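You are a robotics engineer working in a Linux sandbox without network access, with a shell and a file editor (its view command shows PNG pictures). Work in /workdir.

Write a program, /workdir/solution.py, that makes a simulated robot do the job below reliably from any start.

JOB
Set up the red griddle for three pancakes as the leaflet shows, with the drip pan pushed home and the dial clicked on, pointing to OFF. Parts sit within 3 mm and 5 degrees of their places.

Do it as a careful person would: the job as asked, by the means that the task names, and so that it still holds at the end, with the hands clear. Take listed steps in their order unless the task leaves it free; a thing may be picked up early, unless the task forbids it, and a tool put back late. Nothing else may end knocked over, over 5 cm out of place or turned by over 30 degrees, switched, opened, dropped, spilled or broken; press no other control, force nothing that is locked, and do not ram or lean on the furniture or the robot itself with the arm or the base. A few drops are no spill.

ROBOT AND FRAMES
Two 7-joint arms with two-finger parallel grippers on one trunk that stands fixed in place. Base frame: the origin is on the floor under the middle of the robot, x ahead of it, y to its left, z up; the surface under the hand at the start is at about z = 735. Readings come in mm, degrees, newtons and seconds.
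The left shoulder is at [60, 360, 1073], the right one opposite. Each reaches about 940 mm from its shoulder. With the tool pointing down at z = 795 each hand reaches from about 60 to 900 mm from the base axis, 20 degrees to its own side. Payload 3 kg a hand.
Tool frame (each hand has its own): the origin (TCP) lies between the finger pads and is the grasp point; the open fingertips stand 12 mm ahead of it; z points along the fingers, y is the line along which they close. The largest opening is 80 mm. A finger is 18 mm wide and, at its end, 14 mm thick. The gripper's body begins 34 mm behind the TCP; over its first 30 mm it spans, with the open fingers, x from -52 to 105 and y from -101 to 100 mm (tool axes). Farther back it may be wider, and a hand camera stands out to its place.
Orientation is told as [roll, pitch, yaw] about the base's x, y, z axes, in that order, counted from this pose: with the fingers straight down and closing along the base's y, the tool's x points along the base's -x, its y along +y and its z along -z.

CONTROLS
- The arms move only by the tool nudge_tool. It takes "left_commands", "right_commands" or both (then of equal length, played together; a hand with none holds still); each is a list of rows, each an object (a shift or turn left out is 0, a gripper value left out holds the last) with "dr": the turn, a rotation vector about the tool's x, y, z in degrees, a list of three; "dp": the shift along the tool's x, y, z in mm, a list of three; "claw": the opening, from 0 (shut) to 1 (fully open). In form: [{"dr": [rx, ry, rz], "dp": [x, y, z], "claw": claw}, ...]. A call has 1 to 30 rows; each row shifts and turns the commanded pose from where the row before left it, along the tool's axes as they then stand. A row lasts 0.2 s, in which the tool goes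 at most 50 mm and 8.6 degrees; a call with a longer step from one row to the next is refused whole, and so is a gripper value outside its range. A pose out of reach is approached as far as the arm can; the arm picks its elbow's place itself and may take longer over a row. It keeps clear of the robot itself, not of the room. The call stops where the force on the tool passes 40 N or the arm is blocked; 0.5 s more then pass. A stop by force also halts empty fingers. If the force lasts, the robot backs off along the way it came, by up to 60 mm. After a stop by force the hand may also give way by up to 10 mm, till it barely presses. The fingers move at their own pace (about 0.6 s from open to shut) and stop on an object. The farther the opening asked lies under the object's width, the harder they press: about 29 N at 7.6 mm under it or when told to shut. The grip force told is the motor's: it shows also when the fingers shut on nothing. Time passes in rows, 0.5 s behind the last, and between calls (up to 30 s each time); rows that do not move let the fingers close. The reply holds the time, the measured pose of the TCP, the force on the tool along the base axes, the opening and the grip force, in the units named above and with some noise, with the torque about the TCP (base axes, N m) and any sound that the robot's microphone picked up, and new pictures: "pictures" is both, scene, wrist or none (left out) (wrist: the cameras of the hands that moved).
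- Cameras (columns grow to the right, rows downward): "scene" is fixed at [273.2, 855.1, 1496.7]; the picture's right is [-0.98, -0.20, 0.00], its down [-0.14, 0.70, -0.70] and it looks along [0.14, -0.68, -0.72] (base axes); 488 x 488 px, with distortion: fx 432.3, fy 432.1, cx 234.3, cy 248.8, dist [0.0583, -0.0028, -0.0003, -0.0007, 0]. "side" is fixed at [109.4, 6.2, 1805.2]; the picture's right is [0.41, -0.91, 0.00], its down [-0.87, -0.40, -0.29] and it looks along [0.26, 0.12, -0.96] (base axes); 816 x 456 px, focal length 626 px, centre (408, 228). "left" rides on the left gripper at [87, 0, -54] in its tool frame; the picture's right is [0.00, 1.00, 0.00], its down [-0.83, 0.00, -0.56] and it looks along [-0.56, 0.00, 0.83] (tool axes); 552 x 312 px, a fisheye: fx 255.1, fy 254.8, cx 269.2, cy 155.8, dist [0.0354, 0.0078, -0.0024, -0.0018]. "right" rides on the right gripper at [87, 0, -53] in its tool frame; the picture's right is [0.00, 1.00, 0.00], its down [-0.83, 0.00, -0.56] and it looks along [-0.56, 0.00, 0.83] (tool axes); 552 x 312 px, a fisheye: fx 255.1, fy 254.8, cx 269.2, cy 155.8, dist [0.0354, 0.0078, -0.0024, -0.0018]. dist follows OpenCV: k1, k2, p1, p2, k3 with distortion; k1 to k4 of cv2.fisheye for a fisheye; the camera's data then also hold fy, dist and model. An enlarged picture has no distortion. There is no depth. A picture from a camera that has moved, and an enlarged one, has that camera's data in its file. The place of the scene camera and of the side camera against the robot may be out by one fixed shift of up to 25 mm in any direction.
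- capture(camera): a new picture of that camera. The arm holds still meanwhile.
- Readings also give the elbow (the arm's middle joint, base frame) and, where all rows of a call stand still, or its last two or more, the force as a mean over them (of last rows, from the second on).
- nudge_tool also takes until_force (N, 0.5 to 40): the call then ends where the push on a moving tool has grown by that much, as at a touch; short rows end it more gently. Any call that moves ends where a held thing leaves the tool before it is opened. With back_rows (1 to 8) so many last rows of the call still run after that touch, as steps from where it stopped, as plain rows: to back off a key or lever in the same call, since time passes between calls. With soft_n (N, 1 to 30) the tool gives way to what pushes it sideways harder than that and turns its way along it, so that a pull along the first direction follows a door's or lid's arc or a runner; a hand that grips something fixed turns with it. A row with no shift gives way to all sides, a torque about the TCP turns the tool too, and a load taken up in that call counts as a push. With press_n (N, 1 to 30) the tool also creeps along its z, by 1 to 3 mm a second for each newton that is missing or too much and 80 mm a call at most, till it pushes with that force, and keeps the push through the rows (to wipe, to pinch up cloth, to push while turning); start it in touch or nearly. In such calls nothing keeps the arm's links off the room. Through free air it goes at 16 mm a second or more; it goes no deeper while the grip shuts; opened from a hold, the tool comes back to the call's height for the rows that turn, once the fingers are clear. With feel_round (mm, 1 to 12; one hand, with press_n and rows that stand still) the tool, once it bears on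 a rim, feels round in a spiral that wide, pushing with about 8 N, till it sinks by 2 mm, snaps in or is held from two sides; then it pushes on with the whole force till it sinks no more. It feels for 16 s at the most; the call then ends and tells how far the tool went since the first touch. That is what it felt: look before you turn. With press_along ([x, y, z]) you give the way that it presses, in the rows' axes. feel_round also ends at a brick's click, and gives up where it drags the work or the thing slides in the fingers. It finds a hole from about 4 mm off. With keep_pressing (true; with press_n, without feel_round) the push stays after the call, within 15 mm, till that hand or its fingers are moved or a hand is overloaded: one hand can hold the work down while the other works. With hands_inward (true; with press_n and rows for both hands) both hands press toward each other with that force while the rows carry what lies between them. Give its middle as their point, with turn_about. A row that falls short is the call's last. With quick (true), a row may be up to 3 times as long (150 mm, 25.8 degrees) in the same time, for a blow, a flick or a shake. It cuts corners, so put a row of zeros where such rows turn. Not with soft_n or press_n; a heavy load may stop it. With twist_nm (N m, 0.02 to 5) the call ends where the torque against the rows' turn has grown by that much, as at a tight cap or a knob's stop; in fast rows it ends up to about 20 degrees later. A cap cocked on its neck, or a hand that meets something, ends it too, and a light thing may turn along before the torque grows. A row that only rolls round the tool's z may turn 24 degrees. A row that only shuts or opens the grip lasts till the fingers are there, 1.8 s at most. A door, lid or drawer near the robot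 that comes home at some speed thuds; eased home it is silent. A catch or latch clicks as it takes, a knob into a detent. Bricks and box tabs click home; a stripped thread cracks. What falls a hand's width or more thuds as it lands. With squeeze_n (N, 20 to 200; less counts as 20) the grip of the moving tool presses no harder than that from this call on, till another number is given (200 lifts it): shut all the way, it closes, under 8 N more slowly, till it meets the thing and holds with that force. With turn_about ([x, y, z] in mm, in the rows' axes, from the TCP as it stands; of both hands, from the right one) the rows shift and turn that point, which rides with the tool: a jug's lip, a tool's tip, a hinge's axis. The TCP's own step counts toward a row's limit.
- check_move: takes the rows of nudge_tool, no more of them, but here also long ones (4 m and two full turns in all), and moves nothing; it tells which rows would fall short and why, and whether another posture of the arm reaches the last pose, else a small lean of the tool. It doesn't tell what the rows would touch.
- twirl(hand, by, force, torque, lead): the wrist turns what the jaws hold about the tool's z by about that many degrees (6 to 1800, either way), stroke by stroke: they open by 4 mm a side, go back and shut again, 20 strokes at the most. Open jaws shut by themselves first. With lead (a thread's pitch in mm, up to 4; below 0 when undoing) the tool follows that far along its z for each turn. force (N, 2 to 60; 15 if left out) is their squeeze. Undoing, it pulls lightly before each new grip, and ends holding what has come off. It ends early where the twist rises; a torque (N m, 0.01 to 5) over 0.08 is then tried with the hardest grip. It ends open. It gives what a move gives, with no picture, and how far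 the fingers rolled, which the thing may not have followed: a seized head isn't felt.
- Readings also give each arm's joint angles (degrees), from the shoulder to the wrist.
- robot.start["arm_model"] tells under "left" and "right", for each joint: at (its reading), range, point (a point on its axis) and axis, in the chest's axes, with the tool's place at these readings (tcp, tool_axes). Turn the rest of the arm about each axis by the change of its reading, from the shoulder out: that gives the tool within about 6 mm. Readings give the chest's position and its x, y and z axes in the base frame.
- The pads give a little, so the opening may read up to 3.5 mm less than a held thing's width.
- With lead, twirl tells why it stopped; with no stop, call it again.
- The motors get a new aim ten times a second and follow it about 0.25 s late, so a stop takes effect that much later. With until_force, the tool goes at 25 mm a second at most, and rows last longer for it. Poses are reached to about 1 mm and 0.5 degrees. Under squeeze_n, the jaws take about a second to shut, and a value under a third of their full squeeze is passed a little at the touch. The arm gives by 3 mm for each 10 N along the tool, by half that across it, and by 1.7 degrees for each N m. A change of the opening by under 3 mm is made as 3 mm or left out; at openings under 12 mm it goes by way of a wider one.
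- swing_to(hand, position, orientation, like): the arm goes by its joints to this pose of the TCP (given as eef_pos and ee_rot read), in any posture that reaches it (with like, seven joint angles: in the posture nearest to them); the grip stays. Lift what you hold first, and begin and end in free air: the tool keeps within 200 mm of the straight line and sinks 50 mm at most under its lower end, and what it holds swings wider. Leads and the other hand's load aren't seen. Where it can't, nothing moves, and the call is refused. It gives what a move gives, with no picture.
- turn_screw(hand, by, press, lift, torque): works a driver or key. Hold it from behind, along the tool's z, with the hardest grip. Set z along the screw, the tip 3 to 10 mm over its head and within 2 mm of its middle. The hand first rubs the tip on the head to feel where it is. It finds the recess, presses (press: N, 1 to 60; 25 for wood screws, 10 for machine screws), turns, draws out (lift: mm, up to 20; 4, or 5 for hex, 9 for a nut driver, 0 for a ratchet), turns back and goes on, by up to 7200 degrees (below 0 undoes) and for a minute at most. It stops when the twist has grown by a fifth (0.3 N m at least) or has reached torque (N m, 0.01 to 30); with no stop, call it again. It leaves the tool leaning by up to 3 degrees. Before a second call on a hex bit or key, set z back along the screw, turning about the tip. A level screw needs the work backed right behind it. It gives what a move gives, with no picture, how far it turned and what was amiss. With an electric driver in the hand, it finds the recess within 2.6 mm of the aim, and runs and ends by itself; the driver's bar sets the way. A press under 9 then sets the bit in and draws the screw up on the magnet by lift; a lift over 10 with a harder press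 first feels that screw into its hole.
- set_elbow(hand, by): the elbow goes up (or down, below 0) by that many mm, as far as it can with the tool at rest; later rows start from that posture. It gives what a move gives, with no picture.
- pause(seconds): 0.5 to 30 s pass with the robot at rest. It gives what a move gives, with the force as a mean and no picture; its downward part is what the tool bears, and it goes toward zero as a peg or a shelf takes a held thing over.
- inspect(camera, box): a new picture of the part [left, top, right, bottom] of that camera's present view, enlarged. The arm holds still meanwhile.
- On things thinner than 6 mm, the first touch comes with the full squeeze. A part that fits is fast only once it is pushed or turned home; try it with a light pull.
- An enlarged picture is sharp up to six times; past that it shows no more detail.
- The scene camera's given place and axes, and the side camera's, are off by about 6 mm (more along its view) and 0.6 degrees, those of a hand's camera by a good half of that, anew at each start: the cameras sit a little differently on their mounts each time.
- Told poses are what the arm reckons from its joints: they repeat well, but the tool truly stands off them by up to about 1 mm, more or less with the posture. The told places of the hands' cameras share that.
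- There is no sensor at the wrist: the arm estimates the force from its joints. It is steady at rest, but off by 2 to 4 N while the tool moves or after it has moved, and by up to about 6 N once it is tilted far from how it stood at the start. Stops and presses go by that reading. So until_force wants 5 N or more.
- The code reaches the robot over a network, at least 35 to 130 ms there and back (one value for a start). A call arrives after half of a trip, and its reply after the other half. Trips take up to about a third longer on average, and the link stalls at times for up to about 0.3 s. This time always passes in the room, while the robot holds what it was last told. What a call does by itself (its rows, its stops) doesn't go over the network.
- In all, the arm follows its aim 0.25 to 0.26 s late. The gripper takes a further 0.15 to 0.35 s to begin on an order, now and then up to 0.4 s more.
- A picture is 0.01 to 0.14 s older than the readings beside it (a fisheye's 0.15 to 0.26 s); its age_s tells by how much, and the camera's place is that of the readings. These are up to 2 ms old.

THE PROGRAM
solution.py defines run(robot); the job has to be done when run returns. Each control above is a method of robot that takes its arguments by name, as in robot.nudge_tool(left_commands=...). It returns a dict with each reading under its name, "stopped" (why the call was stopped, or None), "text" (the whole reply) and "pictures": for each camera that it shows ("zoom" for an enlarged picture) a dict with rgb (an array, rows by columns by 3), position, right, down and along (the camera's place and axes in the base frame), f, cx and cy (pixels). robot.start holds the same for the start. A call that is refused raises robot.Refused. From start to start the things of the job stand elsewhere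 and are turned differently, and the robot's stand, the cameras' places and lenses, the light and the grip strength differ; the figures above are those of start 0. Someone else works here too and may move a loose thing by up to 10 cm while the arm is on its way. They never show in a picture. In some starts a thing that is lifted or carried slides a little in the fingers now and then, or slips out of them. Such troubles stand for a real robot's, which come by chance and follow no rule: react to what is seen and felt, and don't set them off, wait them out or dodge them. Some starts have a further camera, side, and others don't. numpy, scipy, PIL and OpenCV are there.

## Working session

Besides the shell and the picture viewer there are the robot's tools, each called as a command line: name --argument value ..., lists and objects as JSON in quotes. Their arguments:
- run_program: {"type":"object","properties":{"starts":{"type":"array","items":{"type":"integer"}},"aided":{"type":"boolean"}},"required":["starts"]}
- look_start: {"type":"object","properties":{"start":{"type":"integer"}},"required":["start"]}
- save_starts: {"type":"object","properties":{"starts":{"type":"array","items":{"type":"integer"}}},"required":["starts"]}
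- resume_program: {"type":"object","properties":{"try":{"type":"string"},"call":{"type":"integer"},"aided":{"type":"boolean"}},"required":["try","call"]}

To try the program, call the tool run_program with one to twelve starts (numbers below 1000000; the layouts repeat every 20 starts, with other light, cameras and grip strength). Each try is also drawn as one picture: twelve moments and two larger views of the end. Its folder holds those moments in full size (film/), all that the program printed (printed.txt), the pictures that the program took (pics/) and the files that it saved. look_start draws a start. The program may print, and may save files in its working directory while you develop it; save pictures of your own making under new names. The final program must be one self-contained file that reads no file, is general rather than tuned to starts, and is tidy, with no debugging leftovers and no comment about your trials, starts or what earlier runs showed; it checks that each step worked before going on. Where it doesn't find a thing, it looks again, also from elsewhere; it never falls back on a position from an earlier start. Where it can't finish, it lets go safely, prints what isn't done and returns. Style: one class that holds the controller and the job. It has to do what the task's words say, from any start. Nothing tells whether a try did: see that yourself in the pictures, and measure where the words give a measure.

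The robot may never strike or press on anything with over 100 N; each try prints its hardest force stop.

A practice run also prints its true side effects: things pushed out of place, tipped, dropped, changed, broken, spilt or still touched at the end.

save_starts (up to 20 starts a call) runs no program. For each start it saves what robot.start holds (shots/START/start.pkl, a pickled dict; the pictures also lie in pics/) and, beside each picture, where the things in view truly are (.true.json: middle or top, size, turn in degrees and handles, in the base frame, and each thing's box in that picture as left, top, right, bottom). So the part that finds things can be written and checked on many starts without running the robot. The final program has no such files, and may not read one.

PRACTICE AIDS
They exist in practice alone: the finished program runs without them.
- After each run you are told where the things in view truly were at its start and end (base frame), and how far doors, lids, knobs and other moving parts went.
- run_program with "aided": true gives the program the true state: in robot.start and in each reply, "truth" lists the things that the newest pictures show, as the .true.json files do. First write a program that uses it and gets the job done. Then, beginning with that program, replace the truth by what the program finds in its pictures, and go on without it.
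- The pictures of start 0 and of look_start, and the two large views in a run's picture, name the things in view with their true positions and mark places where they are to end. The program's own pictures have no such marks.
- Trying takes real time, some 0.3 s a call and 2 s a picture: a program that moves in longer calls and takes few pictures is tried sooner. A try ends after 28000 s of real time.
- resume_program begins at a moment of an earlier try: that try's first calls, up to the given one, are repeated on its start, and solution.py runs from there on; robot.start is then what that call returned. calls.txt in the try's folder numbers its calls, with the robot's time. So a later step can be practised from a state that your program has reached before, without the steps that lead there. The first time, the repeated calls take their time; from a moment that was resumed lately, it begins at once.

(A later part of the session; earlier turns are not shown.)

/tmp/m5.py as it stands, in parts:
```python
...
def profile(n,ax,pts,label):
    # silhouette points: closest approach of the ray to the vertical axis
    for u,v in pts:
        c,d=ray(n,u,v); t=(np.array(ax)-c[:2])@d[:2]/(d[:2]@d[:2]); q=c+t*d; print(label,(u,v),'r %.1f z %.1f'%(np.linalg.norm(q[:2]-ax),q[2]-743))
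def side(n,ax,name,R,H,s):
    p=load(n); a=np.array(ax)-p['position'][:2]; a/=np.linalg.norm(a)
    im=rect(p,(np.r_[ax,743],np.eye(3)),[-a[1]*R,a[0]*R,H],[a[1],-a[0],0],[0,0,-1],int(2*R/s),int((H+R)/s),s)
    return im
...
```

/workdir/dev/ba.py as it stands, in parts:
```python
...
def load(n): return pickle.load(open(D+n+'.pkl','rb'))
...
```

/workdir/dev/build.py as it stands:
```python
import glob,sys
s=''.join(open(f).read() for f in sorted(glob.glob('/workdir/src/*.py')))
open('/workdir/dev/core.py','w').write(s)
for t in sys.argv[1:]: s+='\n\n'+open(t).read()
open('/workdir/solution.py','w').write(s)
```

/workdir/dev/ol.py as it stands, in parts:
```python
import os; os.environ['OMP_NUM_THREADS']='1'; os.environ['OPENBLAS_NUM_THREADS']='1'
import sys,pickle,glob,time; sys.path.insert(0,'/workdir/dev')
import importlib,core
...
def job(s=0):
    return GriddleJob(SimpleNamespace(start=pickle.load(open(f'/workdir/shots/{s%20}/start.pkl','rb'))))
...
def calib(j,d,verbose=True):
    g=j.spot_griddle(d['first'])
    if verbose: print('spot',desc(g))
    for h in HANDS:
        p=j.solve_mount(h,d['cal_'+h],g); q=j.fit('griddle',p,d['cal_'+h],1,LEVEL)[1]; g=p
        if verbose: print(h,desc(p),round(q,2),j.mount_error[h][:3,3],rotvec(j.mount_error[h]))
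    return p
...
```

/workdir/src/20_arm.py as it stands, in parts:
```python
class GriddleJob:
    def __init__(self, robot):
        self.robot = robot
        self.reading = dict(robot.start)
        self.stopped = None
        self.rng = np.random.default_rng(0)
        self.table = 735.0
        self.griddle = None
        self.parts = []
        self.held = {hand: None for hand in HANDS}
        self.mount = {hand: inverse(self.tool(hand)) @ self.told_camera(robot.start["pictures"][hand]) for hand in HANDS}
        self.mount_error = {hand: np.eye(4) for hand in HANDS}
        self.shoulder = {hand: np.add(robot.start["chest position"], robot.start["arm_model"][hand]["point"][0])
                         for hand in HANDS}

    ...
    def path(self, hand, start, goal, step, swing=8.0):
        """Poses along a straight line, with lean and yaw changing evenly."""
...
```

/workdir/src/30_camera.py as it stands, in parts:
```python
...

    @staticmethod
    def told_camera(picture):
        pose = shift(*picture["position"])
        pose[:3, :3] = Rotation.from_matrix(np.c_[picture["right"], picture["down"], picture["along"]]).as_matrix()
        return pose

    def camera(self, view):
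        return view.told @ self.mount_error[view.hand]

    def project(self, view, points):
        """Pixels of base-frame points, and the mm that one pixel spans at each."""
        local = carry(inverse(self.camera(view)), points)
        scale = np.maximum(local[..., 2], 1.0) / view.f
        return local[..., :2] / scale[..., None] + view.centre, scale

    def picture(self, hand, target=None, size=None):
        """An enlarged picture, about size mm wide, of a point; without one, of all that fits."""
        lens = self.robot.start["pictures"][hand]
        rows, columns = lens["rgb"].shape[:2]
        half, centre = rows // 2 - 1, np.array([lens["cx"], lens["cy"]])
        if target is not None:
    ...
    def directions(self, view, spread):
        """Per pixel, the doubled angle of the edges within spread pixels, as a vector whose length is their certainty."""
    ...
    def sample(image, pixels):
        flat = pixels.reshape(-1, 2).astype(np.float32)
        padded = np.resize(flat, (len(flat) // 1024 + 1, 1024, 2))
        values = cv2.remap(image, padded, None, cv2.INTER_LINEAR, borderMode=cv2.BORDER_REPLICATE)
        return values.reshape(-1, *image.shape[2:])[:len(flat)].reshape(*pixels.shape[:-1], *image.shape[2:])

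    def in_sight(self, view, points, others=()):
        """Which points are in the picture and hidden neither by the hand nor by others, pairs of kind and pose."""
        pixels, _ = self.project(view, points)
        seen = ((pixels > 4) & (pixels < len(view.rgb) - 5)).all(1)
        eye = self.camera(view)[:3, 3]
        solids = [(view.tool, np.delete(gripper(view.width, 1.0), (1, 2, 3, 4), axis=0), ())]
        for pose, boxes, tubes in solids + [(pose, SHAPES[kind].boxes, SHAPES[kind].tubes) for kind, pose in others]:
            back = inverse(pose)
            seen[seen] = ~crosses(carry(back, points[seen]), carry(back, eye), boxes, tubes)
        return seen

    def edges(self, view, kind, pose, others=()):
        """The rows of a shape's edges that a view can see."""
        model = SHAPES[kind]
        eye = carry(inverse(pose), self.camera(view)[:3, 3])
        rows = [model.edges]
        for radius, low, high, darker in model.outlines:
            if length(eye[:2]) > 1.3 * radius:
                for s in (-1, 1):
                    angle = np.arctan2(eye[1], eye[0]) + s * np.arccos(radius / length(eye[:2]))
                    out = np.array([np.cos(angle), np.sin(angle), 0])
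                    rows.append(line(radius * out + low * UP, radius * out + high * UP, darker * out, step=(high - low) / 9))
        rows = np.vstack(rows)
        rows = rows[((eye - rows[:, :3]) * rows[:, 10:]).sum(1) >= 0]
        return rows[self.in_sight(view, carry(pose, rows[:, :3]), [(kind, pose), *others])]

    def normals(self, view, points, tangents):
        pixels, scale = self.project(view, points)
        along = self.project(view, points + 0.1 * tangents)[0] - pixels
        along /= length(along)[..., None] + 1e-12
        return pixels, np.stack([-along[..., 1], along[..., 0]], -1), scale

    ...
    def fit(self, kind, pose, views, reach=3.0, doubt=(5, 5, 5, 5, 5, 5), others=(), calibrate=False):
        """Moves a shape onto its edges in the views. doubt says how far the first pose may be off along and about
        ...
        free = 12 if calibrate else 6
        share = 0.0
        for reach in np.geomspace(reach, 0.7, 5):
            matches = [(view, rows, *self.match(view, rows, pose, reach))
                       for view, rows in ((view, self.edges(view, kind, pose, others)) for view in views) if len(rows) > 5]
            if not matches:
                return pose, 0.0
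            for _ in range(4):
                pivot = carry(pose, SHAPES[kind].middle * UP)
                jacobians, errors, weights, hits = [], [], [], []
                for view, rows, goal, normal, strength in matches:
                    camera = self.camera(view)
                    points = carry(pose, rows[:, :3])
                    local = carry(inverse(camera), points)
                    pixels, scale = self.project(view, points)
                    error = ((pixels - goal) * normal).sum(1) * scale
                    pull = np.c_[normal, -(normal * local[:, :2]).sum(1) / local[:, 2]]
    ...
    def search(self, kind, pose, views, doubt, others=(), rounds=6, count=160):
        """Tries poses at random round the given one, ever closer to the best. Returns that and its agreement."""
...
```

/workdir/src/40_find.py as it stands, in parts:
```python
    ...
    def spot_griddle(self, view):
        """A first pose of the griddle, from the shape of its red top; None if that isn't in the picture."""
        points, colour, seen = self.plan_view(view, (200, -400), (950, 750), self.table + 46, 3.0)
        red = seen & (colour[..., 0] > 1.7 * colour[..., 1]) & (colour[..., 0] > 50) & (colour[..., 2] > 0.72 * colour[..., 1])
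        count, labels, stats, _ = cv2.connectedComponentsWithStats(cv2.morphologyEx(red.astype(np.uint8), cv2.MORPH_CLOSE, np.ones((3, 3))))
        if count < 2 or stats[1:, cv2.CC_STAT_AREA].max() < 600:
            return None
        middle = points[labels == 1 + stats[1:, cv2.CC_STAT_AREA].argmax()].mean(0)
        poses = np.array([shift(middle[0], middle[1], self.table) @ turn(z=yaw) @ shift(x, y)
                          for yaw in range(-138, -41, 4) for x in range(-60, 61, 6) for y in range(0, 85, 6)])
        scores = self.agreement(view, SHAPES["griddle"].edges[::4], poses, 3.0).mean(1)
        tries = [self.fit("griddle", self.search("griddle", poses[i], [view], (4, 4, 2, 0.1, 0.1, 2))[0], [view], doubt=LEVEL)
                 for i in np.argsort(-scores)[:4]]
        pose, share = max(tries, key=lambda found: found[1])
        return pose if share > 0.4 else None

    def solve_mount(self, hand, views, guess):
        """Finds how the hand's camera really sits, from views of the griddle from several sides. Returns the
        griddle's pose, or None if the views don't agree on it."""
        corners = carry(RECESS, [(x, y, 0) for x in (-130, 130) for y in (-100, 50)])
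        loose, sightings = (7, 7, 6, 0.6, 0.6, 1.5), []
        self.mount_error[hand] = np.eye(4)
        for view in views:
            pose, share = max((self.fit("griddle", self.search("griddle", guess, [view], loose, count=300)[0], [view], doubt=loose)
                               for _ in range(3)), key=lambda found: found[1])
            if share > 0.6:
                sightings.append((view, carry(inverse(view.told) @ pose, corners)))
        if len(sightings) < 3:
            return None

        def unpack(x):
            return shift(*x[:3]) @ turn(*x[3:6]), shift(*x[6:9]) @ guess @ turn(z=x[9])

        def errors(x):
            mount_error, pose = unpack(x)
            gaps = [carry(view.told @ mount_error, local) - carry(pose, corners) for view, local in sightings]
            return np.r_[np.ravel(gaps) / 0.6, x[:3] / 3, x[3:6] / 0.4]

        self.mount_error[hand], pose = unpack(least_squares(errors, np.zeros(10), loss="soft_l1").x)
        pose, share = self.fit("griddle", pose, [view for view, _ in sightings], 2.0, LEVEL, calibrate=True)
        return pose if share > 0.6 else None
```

View /tmp/a.png

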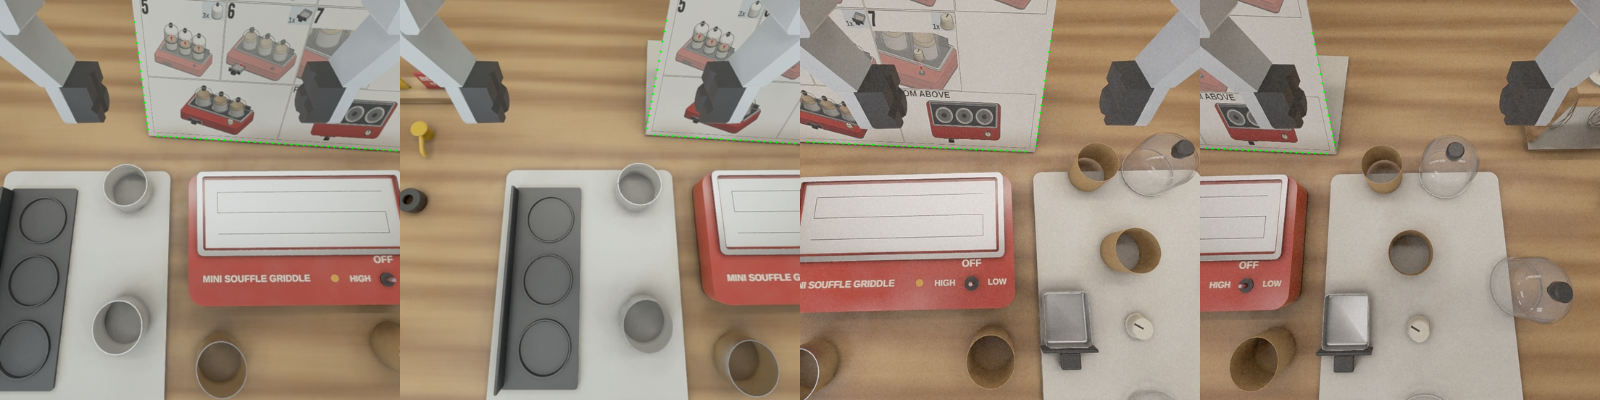

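```bash
cd /workdir; cat > src/00_head.py <<'E'
"""Sets up the red pancake griddle in the order of its leaflet.

Parts are found by fitting edge models to enlarged hand-camera pictures. Each one is looked at again
before it is gripped, measured in the fingers next to its place, set down by feel and checked afterwards.
Lengths are mm, angles degrees, poses 4 x 4 matrices in the base frame. A part's own frame has its
origin under its middle, z up, and y toward the back of the griddle once it is in place.
"""
from types import SimpleNamespace

import cv2
import numpy as np
from scipy.optimize import least_squares
from scipy.spatial import cKDTree
from scipy.spatial.transform import Rotation

HANDS = ("left", "right")
SIDE = {"left": 1, "right": -1}
DOWN = np.diag([-1.0, 1.0, -1.0, 1.0])
UP = np.array([0.0, 0.0, 1.0])
OPENING = 80.0
TABLE = 735.0
BOARD = 8.0
CELL, LAYER = 3.0, 6.0
NEVER = 1000.0


def shift(x=0.0, y=0.0, z=0.0):
    pose = np.eye(4)
    pose[:3, 3] = x, y, z
    return pose


def turn(x=0.0, y=0.0, z=0.0):
    pose = np.eye(4)
    pose[:3, :3] = cv2.Rodrigues(np.radians(np.array([x, y, z], float)))[0]
    return pose


def carry(pose, points):
    return np.asarray(points, float) @ pose[:3, :3].T + pose[:3, 3]


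def inverse(pose):
    back = np.eye(4)
    back[:3, :3] = pose[:3, :3].T
    back[:3, 3] = -pose[:3, :3].T @ pose[:3, 3]
    return back


def rotvec(pose):
    return Rotation.from_matrix(pose[:3, :3]).as_rotvec(degrees=True)


def length(vector):
    return np.linalg.norm(vector, axis=-1)


def wrap(angle):
    return (angle + 180.0) % 360.0 - 180.0


def heading(pose):
    """The turn about the vertical that is left when the pose's lean is taken out."""
    return np.degrees(np.arctan2(pose[1, 0] - pose[0, 1], pose[0, 0] + pose[1, 1]))


def lean(pose):
    return np.degrees(np.arccos(np.clip(pose[2, 2], -1, 1)))


def displaced(pose, step, pivot):
    """The pose shifted by step[:3] and turned by step[3:] about a point, all in base axes."""
    return shift(*(pivot + step[:3])) @ turn(*step[3:6]) @ shift(*-pivot) @ pose


def raised(pose, level):
    return shift(z=max(0.0, level - pose[2, 3])) @ pose


# An edge is a list of rows: point, tangent, way to the darker side (zero if unknown), 1 for a thin dark line,
# and the side from which it has to be seen (zero for any).
def line(a, b, darker=(0, 0, 0), thin=0, facing=(0, 0, 0), step=5.0):
    a, b = np.array(a, float), np.array(b, float)
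    count = max(3, int(length(b - a) / step))
    points = a + (np.arange(count)[:, None] + 0.5) / count * (b - a)
    return np.c_[points, np.tile([*(b - a) / length(b - a), *darker, thin, *facing], (count, 1))]


def circle(radius, z, darker=0, facing=0, x=0.0, y=0.0, count=48):
    """darker and facing are -1 for the inside and 1 for the outside."""
    angle = (np.arange(count) + 0.5) * 2 * np.pi / count
    out = np.c_[np.cos(angle), np.sin(angle), np.zeros(count)]
    return np.c_[out * radius + [x, y, z], np.cross(UP, out), out * darker, np.zeros(count), out * facing]


def frame(half_x, half_y, z, darker=0, facing=0, y=0.0, corner=5.0, step=5.0):
    """The four sides of a level rectangle, without its corners."""
    sides = []
    for out in np.array([(0, -1, 0), (0, 1, 0), (-1, 0, 0), (1, 0, 0)]):
        middle = out * (half_x, half_y, 0) + (0, y, z)
        along = np.cross(UP, out) * (half_x - corner, half_y - corner, 0)
        sides.append(line(middle - along, middle + along, out * darker, facing=out * facing, step=step))
    return np.vstack(sides)


def dark_block(half_x, half_y, low, high, y, corner):
    """The outline that a dark block shows against anything lighter."""
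    return np.vstack([frame(half_x, half_y, high, -1, -1, y, corner, 3), frame(half_x, half_y, low, -1, 1, y, corner, 3)])


def block(low, high, step=6.0):
    """Points on the faces of a box."""
    axes = [np.linspace(a, b, int((b - a) / step) + 2) for a, b in zip(low, high)]
    points = np.stack(np.meshgrid(*axes), -1).reshape(-1, 3)
    return points[((points == low) | (points == high)).any(1)]


def lathe(*profile):
    """Points on a round surface through the pairs of radius and height."""
    levels = np.vstack([np.linspace(a, b, int(length(np.subtract(b, a)) / 6) + 2) for a, b in zip(profile, profile[1:])])
    return np.vstack([circle(radius, z, count=int(radius * 1.2) + 1)[:, :3] for radius, z in levels])


def grip(x, y, z, yaw, opening, width, slant=0.0, cost=0.0):
    """A way to hold a part. At yaw 0 the fingers close along y with the camera at -x; slant leans the hand to that side."""
    return SimpleNamespace(pose=shift(x, y, z) @ turn(z=yaw) @ turn(y=-slant) @ DOWN, opening=opening, width=width, cost=cost)


def shape(edges, cloud, middle, boxes=(), tubes=(), outlines=(), dark=(), grips=(), round=False):
    """boxes (low, high) and tubes (radius, low, high, closed) hide what is behind them; outlines are the (radius, low,
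    high, darker) of round walls, whose edges in a picture depend on the view; dark are points that look nearly black."""
    cloud = np.vstack(cloud)
    return SimpleNamespace(edges=np.vstack(edges), cloud=cloud, middle=middle * UP, boxes=np.reshape(boxes, (-1, 2, 3)).astype(float),
                           tubes=tubes, outlines=outlines, dark=np.reshape(dark, (-1, 3)), grips=grips, round=round,
                           bounds=np.array([[cloud.min(0), cloud.max(0)]]), size=2 * length(cloud - middle * UP).max())


def gripper(width):
    """The hand as boxes in its tool frame: the body, the box on its back, the camera, the wrist and two fingers."""
    boxes = [[(-26, -101, -100), (26, 101, -34)], [(-52, -21, -82), (-25, 21, -47)], [(25, -8, -90), (75, 8, -58)],
             [(72, -22, -76), (106, 22, -38)], [(-46, -46, -200), (46, 46, -100)]]
    for half, inner, outer, low, high in ((12, 15, 26, -36, -26), (11, 9, 25, -26, -16), (10, 4, 19, -16, -7), (9, 0, 14, -7, 12)):
        for s in (-1, 1):
            ys = sorted((s * (width / 2 + inner), s * (width / 2 + outer)))
            boxes.append([(-half, ys[0], low), (half, ys[1], high)])
    return np.array(boxes, float)


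def gap(pose, boxes, cloud):
    """The least distance between boxes at a pose and points, up to 30 mm."""
    local = carry(inverse(pose), cloud)
    local = local[((local > boxes[:, 0].min(0) - 30) & (local < boxes[:, 1].max(0) + 30)).all(1)]
    outside = np.maximum(boxes[:, :1] - local, local - boxes[:, 1:])
    return (length(np.maximum(outside, 0)) + np.minimum(outside.max(2), 0)).min(initial=30.0)


def lowest(pose, boxes):
    return (boxes * pose[2, :3]).min(1).sum(1) + pose[2, 3]


def crosses(start, end, boxes, tubes=()):
    """Which of the rays from the points start to the point end pass through a box or a tube's wall."""
    way = end - start
    way = np.where(abs(way) < 1e-9, 1e-9, way)
    limits = (boxes[:, :, None] - start) / way
    enter, leave = limits.min(1).max(2), limits.max(1).min(2)
    hit = ((enter < leave) & (leave > 0) & (enter < 1)).any(0)
    a, b, c = (way[:, :2] ** 2).sum(1), (way[:, :2] * start[:, :2]).sum(1), (start[:, :2] ** 2).sum(1)
    for radius, low, high, closed in tubes:
        root = b * b - a * (c - radius ** 2)
        near, far = ((-b + s * np.sqrt(np.maximum(root, 0))) / a for s in (-1, 1))
        first, last = np.sort([(low - start[:, 2]) / way[:, 2], (high - start[:, 2]) / way[:, 2]], axis=0)
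        first = np.maximum(first, 0)
        if closed:
            hit |= (root > 0) & (np.maximum(near, first) < np.minimum(far, last))
        else:
            hit |= (root > 0) & (((near > first) & (near < last)) | ((far > first) & (far < last)))
    return hit


E
cat > src/10_shapes.py <<'E'
RECESS = shift(0, 31, 46.2)
SEATS = [shift(x, -5, 5) for x in (-86, 0, 86)]
SLOT = shift(-70, -66.5, 9)
SHAFT = shift(99.7, -58, 47.5)
LEVEL = (5, 5, 0.3, 0.02, 0.02, 3)

SHAPES = {
    "griddle": shape(
        [line((-113, 31 + 29 * row, 46.2), (113, 31 + 29 * row, 46.2), thin=1, step=8) for row in (-1, 0, 1)]
        + [line((115 * s, 31 - 2 * s, 46.2), (115 * s, 31 - 27 * s, 46.2), thin=1, step=3) for s in (-1, 1)]
        + [frame(132.2, 47.2, 46.2, 1, y=31, corner=2), frame(143.1, 57.6, 52, y=31, corner=10),
           line((-133, -88, 46), (133, -88, 46)), line((-155, -66, 46), (-155, 66, 46)), line((155, -66, 46), (155, 66, 46)),
           circle(4.6, 46, x=33.5, y=-56, count=12), circle(9, 47.5, -1, x=99.7, y=-58, count=20)],
        [block((-155, -88, 0), (155, 88, 46), 9), frame(140, 54, 52, y=31, corner=0)[:, :3], carry(SHAFT, lathe((3, 0), (3, 12)))], 46,
        boxes=[[(-154, -87, 0), (154, 87, 45.5)], [(-142, -26, 45), (142, -20, 51.6)], [(-142, 82, 45), (142, 88, 51.6)],
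               [(-142, -20, 45), (-136, 82, 51.6)], [(136, -20, 45), (142, 82, 51.6)]]),
    "leaflet": shape(
        [line((-200, 0, 4), (200, 0, 4), step=12)] + [line((210 * s, 3, 9), (210 * s, 90, 159), step=12) for s in (-1, 1)],
        [line((-210, 0.58 * z, z + 4), (210, 0.58 * z, z + 4), step=12)[:, :3] for z in range(0, 265, 10)], 4),
    "plate": shape(
        [frame(135, 50, 5, 0, -1, step=7), frame(135, 50, 0, 0, 1, step=7),
         line((-125, 48.7, 29.7), (125, 48.7, 29.7), (0, -1, 0), facing=(0, -1, 0), step=8),
         line((-125, 45, 5), (125, 45, 5), (0, 1, 0), facing=(0, -1, 0), step=8)]
        + [circle(radius, z, darker, facing, seat[0, 3], seat[1, 3], 28) for seat in SEATS
           for radius, z, darker, facing in ((34.6, 9, 1, 1), (34.6, 5, -1, 1), (33, 9, -1, -1), (31.8, 5, 1, -1))],
        [block((-135, -50, 0), (135, 50, 5), 9), block((-131, 45, 5), (131, 49, 30))], 5,
        boxes=[[(-134.5, -49.5, 0.3), (134.5, 49.5, 4.7)], [(-130, 45.5, 4), (130, 48.3, 29.3)]],
        dark=[(x, y, 5) for x in range(-120, 121, 40) for y in (-40, 0, 36)],
        grips=[grip(x, 47, 23, yaw, 20, 4.5, cost=abs(x) / 30) for x in (0, -30, 30) for yaw in (0, 180)]),
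    "ring": shape(
        [circle(29.9, 40, -1), circle(30.9, 40, 0, -1), circle(29.9, 0, 0, -1), circle(30.9, 0, 0, 1)],
        [lathe((31, 0), (31, 40))], 30, tubes=[(30.4, 0.3, 39.6, False)], outlines=[(30.9, 2, 38, 0)], round=True,
        grips=[grip(0, 0, 38, 0, 80, 61.5)] + [grip(0, 30.4 * s, 40, 0, 18, 2.5, cost=0.6) for s in (-1, 1)]),
    "collar": shape(
        [circle(28, 52, -1), circle(28.5, 52, 0, -1), circle(28, 0, 0, -1), circle(28.5, 0, 0, 1)],
        [lathe((28.5, 0), (28.5, 52))], 40, tubes=[(28.25, 0.2, 51.7, False)], outlines=[(28.5, 2, 50, 0)], round=True,
        grips=[grip(0, 28.2 * s, 54, 0, 18, 2.2) for s in (-1, 1)]),
    "cover": shape(
        [circle(37.4, 0), circle(37.5, 3.5, 0, -1), circle(11, 88.4, -1, -1, count=40), circle(11, 78, -1, 1, count=40)],
        [lathe((39, 0), (39, 52), (34, 62), (22, 69), (11, 71), (11, 90), (0, 90))], 60,
        tubes=[(10.5, 78.5, 88, True)], outlines=[(39, 4, 48, 0), (11, 79, 87, -1)], round=True,
        dark=circle(4, 90, count=4)[:, :3], grips=[grip(0, 0, 85, 0, 46, 21.5)]),
    "pan": shape(
        [line((29.4 * s, -18, 16), (29.4 * s, 41, 16), step=4) for s in (-1, 1)]
        + [line((-25, 45.4, 16), (25, 45.4, 16), step=4), dark_block(34.9, 1.6, 0.5, 22, -23.6, 1), dark_block(12.8, 9.8, 3, 19, -35.8, 2)],
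        [block((-30, -22, 0), (30, 46, 16)), block((-35, -25, 0), (35, -22, 22)), block((-13, -46, 3), (13, -26, 19))], 16,
        boxes=[[(-34.5, -24.8, 0.9), (34.5, -22.4, 21.6)], [(-12.4, -45.2, 3.4), (12.4, -24, 18.6)], [(-29, -22, 0.5), (29, 45, 15)]],
        dark=[(x, y, 19) for x in (-7, 7) for y in (-40, -32)],
        grips=[grip(0, -37.5, 16.5, 90, 44, 26, slant, slant / 30) for slant in (0, 10)]),
    "dial": shape(
        [circle(15.9, 0, 0, 1, count=32), circle(15.9, 2.6, count=32), circle(13.2, 2.6, -1, 1, count=32),
         circle(13.1, 16.7, count=32), circle(11.9, 18, 0, 1, count=32),
         line((-0.8, 0, 18.2), (0.8, 0, 18.2), (0, 1, 0)), line((-0.8, 12.4, 18.2), (0.8, 12.4, 18.2), (0, -1, 0))]
        + [line((1.3 * s, 0.5, 18.2), (1.3 * s, 12, 18.2), (-s, 0, 0), step=0.8) for s in (-1, 1)],
        [lathe((16, 0), (13, 18), (0, 18))], 14, tubes=[(12.8, 0, 16.3, True), (15.6, 0.2, 2.3, True)], outlines=[(13.15, 4, 16, 0)],
        dark=[(0, y, 18.2) for y in (3, 6, 9)],
        grips=[grip(0, 0, 18, 90 + yaw, 48, 27, slant, abs(yaw) / 60) for yaw in (-30, -15, 0, 15, 30) for slant in (12, 20)]),
}
KIT = {"plate": 1, "ring": 3, "collar": 3, "cover": 3, "pan": 1, "dial": 1}

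E
python3 - <<'E'
s=open('/workdir/src/30_camera.py').read()
s=s.replace("np.delete(gripper(view.width, 1.0), (1, 2, 3, 4), axis=0)","gripper(view.width)[5:] + [[-1], [1]]")
s=s.replace("SHAPES[kind].middle * UP","SHAPES[kind].middle")
old=s[s.index("    def edges("):s.index("    def normals(")]
new='''    @staticmethod
    def outline(kind, eye):
        """The rows of a shape's edges that an eye in its frame can see."""
        model = SHAPES[kind]
        rows = [model.edges]
        for radius, low, high, darker in model.outlines:
            if length(eye[:2]) > 1.3 * radius:
                for s in (-1, 1):
                    angle = np.arctan2(eye[1], eye[0]) + s * np.arccos(radius / length(eye[:2]))
                    out = np.array([np.cos(angle), np.sin(angle), 0])
                    rows.append(line(radius * out + low * UP, radius * out + high * UP, darker * out, step=(high - low) / 9))
        rows = np.vstack(rows)
        rows = rows[((eye - rows[:, :3]) * rows[:, 10:]).sum(1) >= 0]
        return rows[~crosses(rows[:, :3], eye, model.boxes, model.tubes)]

    def edges(self, view, kind, pose, others=()):
        rows = self.outline(kind, carry(inverse(pose), self.camera(view)[:3, 3]))
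        return rows[self.in_sight(view, carry(pose, rows[:, :3]), others)]

'''
s=s.replace(old,new)
s=s.replace('''"""Which points are in the picture and hidden neither by the hand nor by others, pairs of kind and pose."""''','''"""Which points are in the picture and hidden neither by the fingers nor by other things."""''')
s=s.replace("[(pose, SHAPES[kind].boxes, SHAPES[kind].tubes) for kind, pose in others]","[(thing.pose, SHAPES[thing.kind].boxes, SHAPES[thing.kind].tubes) for thing in others]")
open('/workdir/src/30_camera.py','w').write(s)
s=open('/workdir/src/40_find.py').read()
s=s.replace("self.table","TABLE")
s=s.replace("shift(*x[6:9]) @ guess @ turn(z=x[9])","shift(*x[6:8], TABLE - guess[2, 3]) @ guess @ turn(z=x[8])").replace("np.zeros(10)","np.zeros(9)")
s+='''    def edge_map(self, views, low, high):
        """The level edges that the views show, as doubled directions in the complex plane, by height, x and y."""
        z, x, y = np.meshgrid(TABLE + np.arange(0, 150, LAYER), *(np.arange(low[k], high[k], CELL) for k in (0, 1)), indexing="ij")
        grid = np.stack([x, y, z], -1)
        total, count = np.zeros(x.shape, np.complex64), np.zeros(x.shape, np.float32)
        for view in views:
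            seen = self.in_sight(view, grid[5].reshape(-1, 3)).reshape(x.shape[1:])
            if seen.sum() < 100:
                continue
            rows, columns = (slice(index.min(), index.max() + 2) for index in np.nonzero(seen))
            pixels, scale = self.project(view, grid[:, rows, columns])
            field = self.sample(self.directions(view, float(np.clip(np.round(2 / np.median(scale)), 2, 8))), pixels)
            spots = pixels @ (1, 1j)
            forward = np.gradient(spots, axis=1) + 1j * np.gradient(spots, axis=2)
            inside = seen[rows, columns] & ((pixels > 3) & (pixels < len(view.rgb) - 4)).all(-1)
            total[:, rows, columns] -= inside * (forward / abs(forward)) ** 2 * (field @ (1, -1j))
            count[:, rows, columns] += inside
        return total / (count + 0.5)

    def proposals(self, kind, edge_map, low, rests, count):
        """The poses at which a shape's view from above best matches an edge map, given the ways it may rest."""
        field = np.pad(edge_map, ((0, 0), (50, 50), (50, 50)))
        real, imaginary = field.real.copy(), field.imag.copy()
        scores = np.zeros((len(rests), *edge_map.shape[1:]), np.float32)
        for score, rest in zip(scores, rests):
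            rows = self.outline(kind, carry(inverse(rest), (0, 0, 350)))
            rows = rows[np.linspace(0, len(rows) - 1, 64).astype(int)]
            cells = np.round(carry(rest, rows[:, :3]) / (CELL, CELL, LAYER)).astype(int) + (50, 50, 0)
            for (x, y, z), along in zip(cells, (rows[:, 3:6] @ rest[:2, :3].T @ (1, 1j)) ** 2):
                window = np.clip(z, 0, len(field) - 1), slice(x, x + score.shape[0]), slice(y, y + score.shape[1])
                score += real[window] * np.float32(along.real) + imaginary[window] * np.float32(along.imag)
        poses = []
        for _ in range(count):
            best, x, y = np.unravel_index(scores.argmax(), scores.shape)
            poses.append(shift(low[0] + x * CELL, low[1] + y * CELL, TABLE) @ rests[best])
            alike = [np.trace(rest[:3, :3].T @ rests[best][:3, :3]) > 2 for rest in rests]
            scores[alike, max(0, x - 7):x + 8, max(0, y - 7):y + 8] = -1
        return poses

    def best_views(self, views, kind, pose, count=4):
        """The views that show most of a thing, from nearest above it."""
        points = carry(pose, SHAPES[kind].cloud[::9])
        shown = [self.in_sight(view, points).mean() for view in views]
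        merit = [share / length(self.camera(view)[:3, 3] - pose[:3, 3]) for share, view in zip(shown, views)]
        return [views[i] for i in np.argsort(merit)[::-1][:count] if shown[i] > 0.4]

    def brightness(self, views, points):
        """How bright the points are, as a share of the light parts of their pictures."""
        shares = []
        for view in views:
            pixels = self.project(view, points[self.in_sight(view, points)])[0]
            if len(pixels):
                shares += list(self.sample(view.rgb, pixels).max(1) / np.percentile(view.rgb[::8, ::8].max(2), 85))
        return np.median(shares) if shares else 1.0
'''
open('/workdir/src/40_find.py','w').write(s)
s=open('/workdir/src/20_arm.py').read()
s=s.replace("        self.table = 735.0\n","").replace("self.table","TABLE")
open('/workdir/src/20_arm.py','w').write(s)
E
python3 dev/build.py
cat > /tmp/det.py <<'E'
import sys; sys.path.insert(0,'/workdir/dev')
from ol import *
NAMES={'plate':'griddle plate','ring':'pancake ring','collar':'paper collar','cover':'steam cover','pan':'drip pan','dial':'heat dial'}
s=int(sys.argv[1]); j=job(s); d=pickle.load(open(f'runs/005_start{s}/survey.pkl','rb')); g=calib(j,d)
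V=d['sur_left']+d['sur_right']; low=g[:2,3]+(-310,-560); high=g[:2,3]+(220,560)
t=time.time(); E=j.edge_map(V,low,high); print('map',round(time.time()-t,1))
for kind,n in KIT.items():
    t=time.time(); m=SHAPES[kind]
    rests=[shift(z=z)@turn(z=y) for z in ((1,7) if m.round else (6,)) for y in ([0] if m.round else np.arange(0,360,{'plate':4,'pan':10,'dial':20}[kind]))]
    P=j.proposals(kind,E,low,rests,2*n+4); t1=time.time()-t; o=[]
    for p in P:
        vs=j.best_views(V,kind,p); db=(3,3,3,5,5,4) if kind!='plate' else (3,3,3,2,2,2)
        q,sc=j.search(kind,p,vs,db); q,sh=j.fit(kind,q,vs,2,db)
        c=carry(q,m.bounds[0].mean(0)); e=min([length(c-t['centre']) for t in d['seen'] if t['name']==NAMES[kind]])
        o.append(f"{'*' if e<6 else ' '}{e:.0f}:{sc:.2f}/{sh:.2f}"+(f"/{j.brightness(vs,carry(q,m.dark)):.2f}" if len(m.dark) else ''))
    print(kind,round(t1,1),round(time.time()-t,1),' '.join(o))
E
(python3 /tmp/det.py 0; python3 /tmp/det.py 1) > /tmp/o1 2>&1 & (python3 /tmp/det.py 2; python3 /tmp/det.py 3) > /tmp/o2 2>&1; wait; cat /tmp/o1 /tmp/o2
```

```text
spot (506.5,176.6,733.2) yaw -89.6 lean 0.0
left (505.5,177.3,734.9) yaw -89.5 lean 0.0 0.98 [ 0.3  -1.04 -3.49] [-0.05  0.09 -0.04]
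right (505.9,176.5,735.1) yaw -89.6 lean 0.0 0.97 [ 0.22  1.77 -0.58] [-0.3   0.44  0.7 ]
map 2.1
plate 0.4 1.1 *1:0.84/0.88/0.41  9:0.75/0.56/0.43  86:0.57/0.58/0.43  86:0.51/0.54/0.48  86:0.43/0.32/0.49  86:0.50/0.26/0.43
ring 0.0 0.9 *1:0.77/0.72 *1:0.76/0.68 *1:0.73/0.62  448:0.67/0.40  237:0.52/0.44  140:0.57/0.44  132:0.55/0.36  134:0.54/0.41  468:0.52/0.46  345:0.36/0.23
collar 0.0 0.8 *1:0.80/0.90  365:0.74/0.64  425:0.75/0.68 *1:0.71/0.84 *1:0.66/0.73  237:0.73/0.68  493:0.46/0.34  498:0.45/0.35  522:0.45/0.34  176:0.32/0.28
cover 0.0 0.7  746:0.36/0.35/0.46  719:0.46/0.39/0.44  703:0.39/0.35/0.40  579:0.35/0.27/0.50  615:0.33/0.22/0.62 *1:0.56/0.67/0.41  438:0.33/0.25/0.72  163:0.34/0.31/0.68  128:0.26/0.20/0.41  7:0.52/0.53/0.27
pan 0.2 0.5 *2:0.69/0.70/0.30  24:0.43/0.46/0.95  18:0.45/0.45/0.89  17:0.37/0.39/0.64  626:0.34/0.24/0.38  611:0.32/0.24/0.48
dial 0.1 0.5 *1:0.58/0.65/0.38  380:0.42/0.35/0.42  103:0.35/0.36/0.30  104:0.36/0.34/0.30  399:0.34/0.37/0.42  664:0.27/0.16/0.41
spot (545.5,227.5,738.2) yaw -90.4 lean 0.0
left (550.5,224.8,735.1) yaw -90.6 lean 0.0 0.97 [-0.98  2.    5.8 ] [-0.31 -0.36  0.1 ]
right (550.5,225.0,734.9) yaw -90.3 lean 0.0 0.97 [ 0.38  0.72 -4.84] [-0.07  0.01  0.3 ]
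map 1.9
plate 0.4 1.1 *2:0.75/0.77/0.40  9:0.61/0.56/0.41  87:0.56/0.55/0.41  84:0.44/0.44/0.45  85:0.36/0.25/0.45  87:0.46/0.40/0.42
ring 0.0 0.9  443:0.75/0.50  465:0.73/0.41 *1:0.68/0.62 *1:0.66/0.59 *2:0.64/0.59  201:0.43/0.43  546:0.44/0.29  496:0.40/0.33  269:0.45/0.25  205:0.42/0.46
collar 0.0 0.7 *2:0.85/0.91 *2:0.83/0.87  568:0.64/0.58  492:0.64/0.63 *3:0.69/0.85  445:0.59/0.59  98:0.37/0.25  730:0.37/0.32  143:0.32/0.25  175:0.35/0.25
cover 0.0 0.8 *2:0.68/0.63/0.34 *3:0.62/0.71/0.44 *1:0.63/0.68/0.28  826:0.36/0.33/0.79  824:0.34/0.33/0.42  840:0.31/0.34/0.45  91:0.30/0.16/0.37  121:0.36/0.16/0.45  537:0.34/0.25/0.51  298:0.40/0.26/0.76
pan 0.2 0.6 *3:0.71/0.68/0.31  14:0.47/0.45/0.72  25:0.46/0.36/0.71  13:0.55/0.48/0.66  230:0.28/0.17/0.95  212:0.29/0.16/0.95
dial 0.1 0.5 *1:0.63/0.64/0.56  76:0.45/0.35/0.31 *2:0.48/0.48/1.11  74:0.42/0.33/0.30 *2:0.50/0.50/1.07  74:0.45/0.25/0.32
spot (592.5,232.1,734.0) yaw -91.3 lean 0.0
left (593.3,228.4,734.7) yaw -90.6 lean 0.0 0.97 [-4.05 -1.15 -1.86] [-0.24 -0.05 -0.66]
right (593.6,228.7,735.0) yaw -91.1 lean 0.0 0.95 [-0.37  1.87 -1.18] [ 0.24  0.08 -0.37]
map 1.9
plate 0.4 1.0 *3:0.79/0.76/0.41  11:0.66/0.59/0.42  88:0.51/0.49/0.43  84:0.58/0.58/0.41  88:0.45/0.36/0.46  85:0.53/0.43/0.43
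ring 0.0 0.9 *2:0.72/0.70 *1:0.70/0.65 *1:0.73/0.69  522:0.66/0.44  529:0.68/0.45  525:0.57/0.51  202:0.51/0.43  208:0.52/0.47  226:0.38/0.26  630:0.34/0.25
collar 0.0 0.8 *1:0.81/0.89 *1:0.81/0.88 *1:0.70/0.83  527:0.71/0.72  526:0.68/0.60  553:0.67/0.61  724:0.41/0.33  734:0.40/0.34  101:0.30/0.22  168:0.34/0.30
cover 0.0 0.8 *3:0.64/0.69/0.32 *2:0.64/0.68/0.41  847:0.37/0.32/0.44  832:0.35/0.35/0.47  858:0.40/0.38/0.82  637:0.27/0.22/0.65  654:0.27/0.15/0.58  630:0.28/0.30/0.52  195:0.33/0.31/0.71  104:0.26/0.17/0.46
pan 0.2 0.5 *3:0.68/0.74/0.32  20:0.43/0.45/0.89  16:0.46/0.45/0.80  21:0.39/0.43/0.73  624:0.32/0.24/0.38  652:0.30/0.26/0.37
dial 0.1 0.5 *2:0.60/0.72/0.35 *2:0.43/0.53/1.09  161:0.37/0.32/0.33  164:0.36/0.35/0.33 *1:0.44/0.54/1.08  164:0.37/0.36/0.32
spot (517.7,165.2,733.4) yaw -95.2 lean 0.0
left (517.7,164.0,734.8) yaw -94.9 lean 0.0 0.98 [-0.45 -0.25 -3.7 ] [-0.02 -0.14 -0.29]
right (518.2,164.9,734.9) yaw -95.1 lean 0.0 0.97 [-1.09  0.73  0.04] [-0.01  0.25 -0.08]
map 2.0
plate 0.4 1.0 *1:0.82/0.85/0.43  10:0.72/0.62/0.44  86:0.53/0.50/0.47  86:0.59/0.60/0.47  87:0.45/0.35/0.50  86:0.52/0.42/0.47
ring 0.0 0.9  492:0.75/0.40 *3:0.73/0.64 *2:0.72/0.65  474:0.67/0.39  303:0.58/0.48 *3:0.64/0.65  174:0.61/0.51  169:0.57/0.48  611:0.46/0.26  198:0.51/0.29
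collar 0.0 0.7 *2:0.85/0.89 *3:0.78/0.81 *2:0.69/0.56  430:0.75/0.75  362:0.71/0.66  300:0.60/0.56  541:0.41/0.29  580:0.43/0.28  118:0.40/0.27  629:0.48/0.34
cover 0.0 0.7 *2:0.71/0.69/0.40  841:0.46/0.32/0.46  870:0.38/0.36/0.85  813:0.44/0.37/0.42  111:0.35/0.12/0.35  671:0.33/0.26/0.62  637:0.31/0.27/0.50  205:0.25/0.13/0.43  197:0.35/0.26/0.91 *2:0.62/0.67/0.37
pan 0.2 0.5 *3:0.69/0.77/0.34  24:0.47/0.47/0.79  18:0.45/0.34/0.92  16:0.47/0.35/0.91  739:0.36/0.26/0.35  722:0.35/0.29/0.76
dial 0.1 0.5 *3:0.64/0.67/0.69  160:0.48/0.36/0.32  160:0.49/0.36/0.31 *3:0.52/0.50/1.11 *1:0.47/0.43/1.12  224:0.25/0.15/1.07
```

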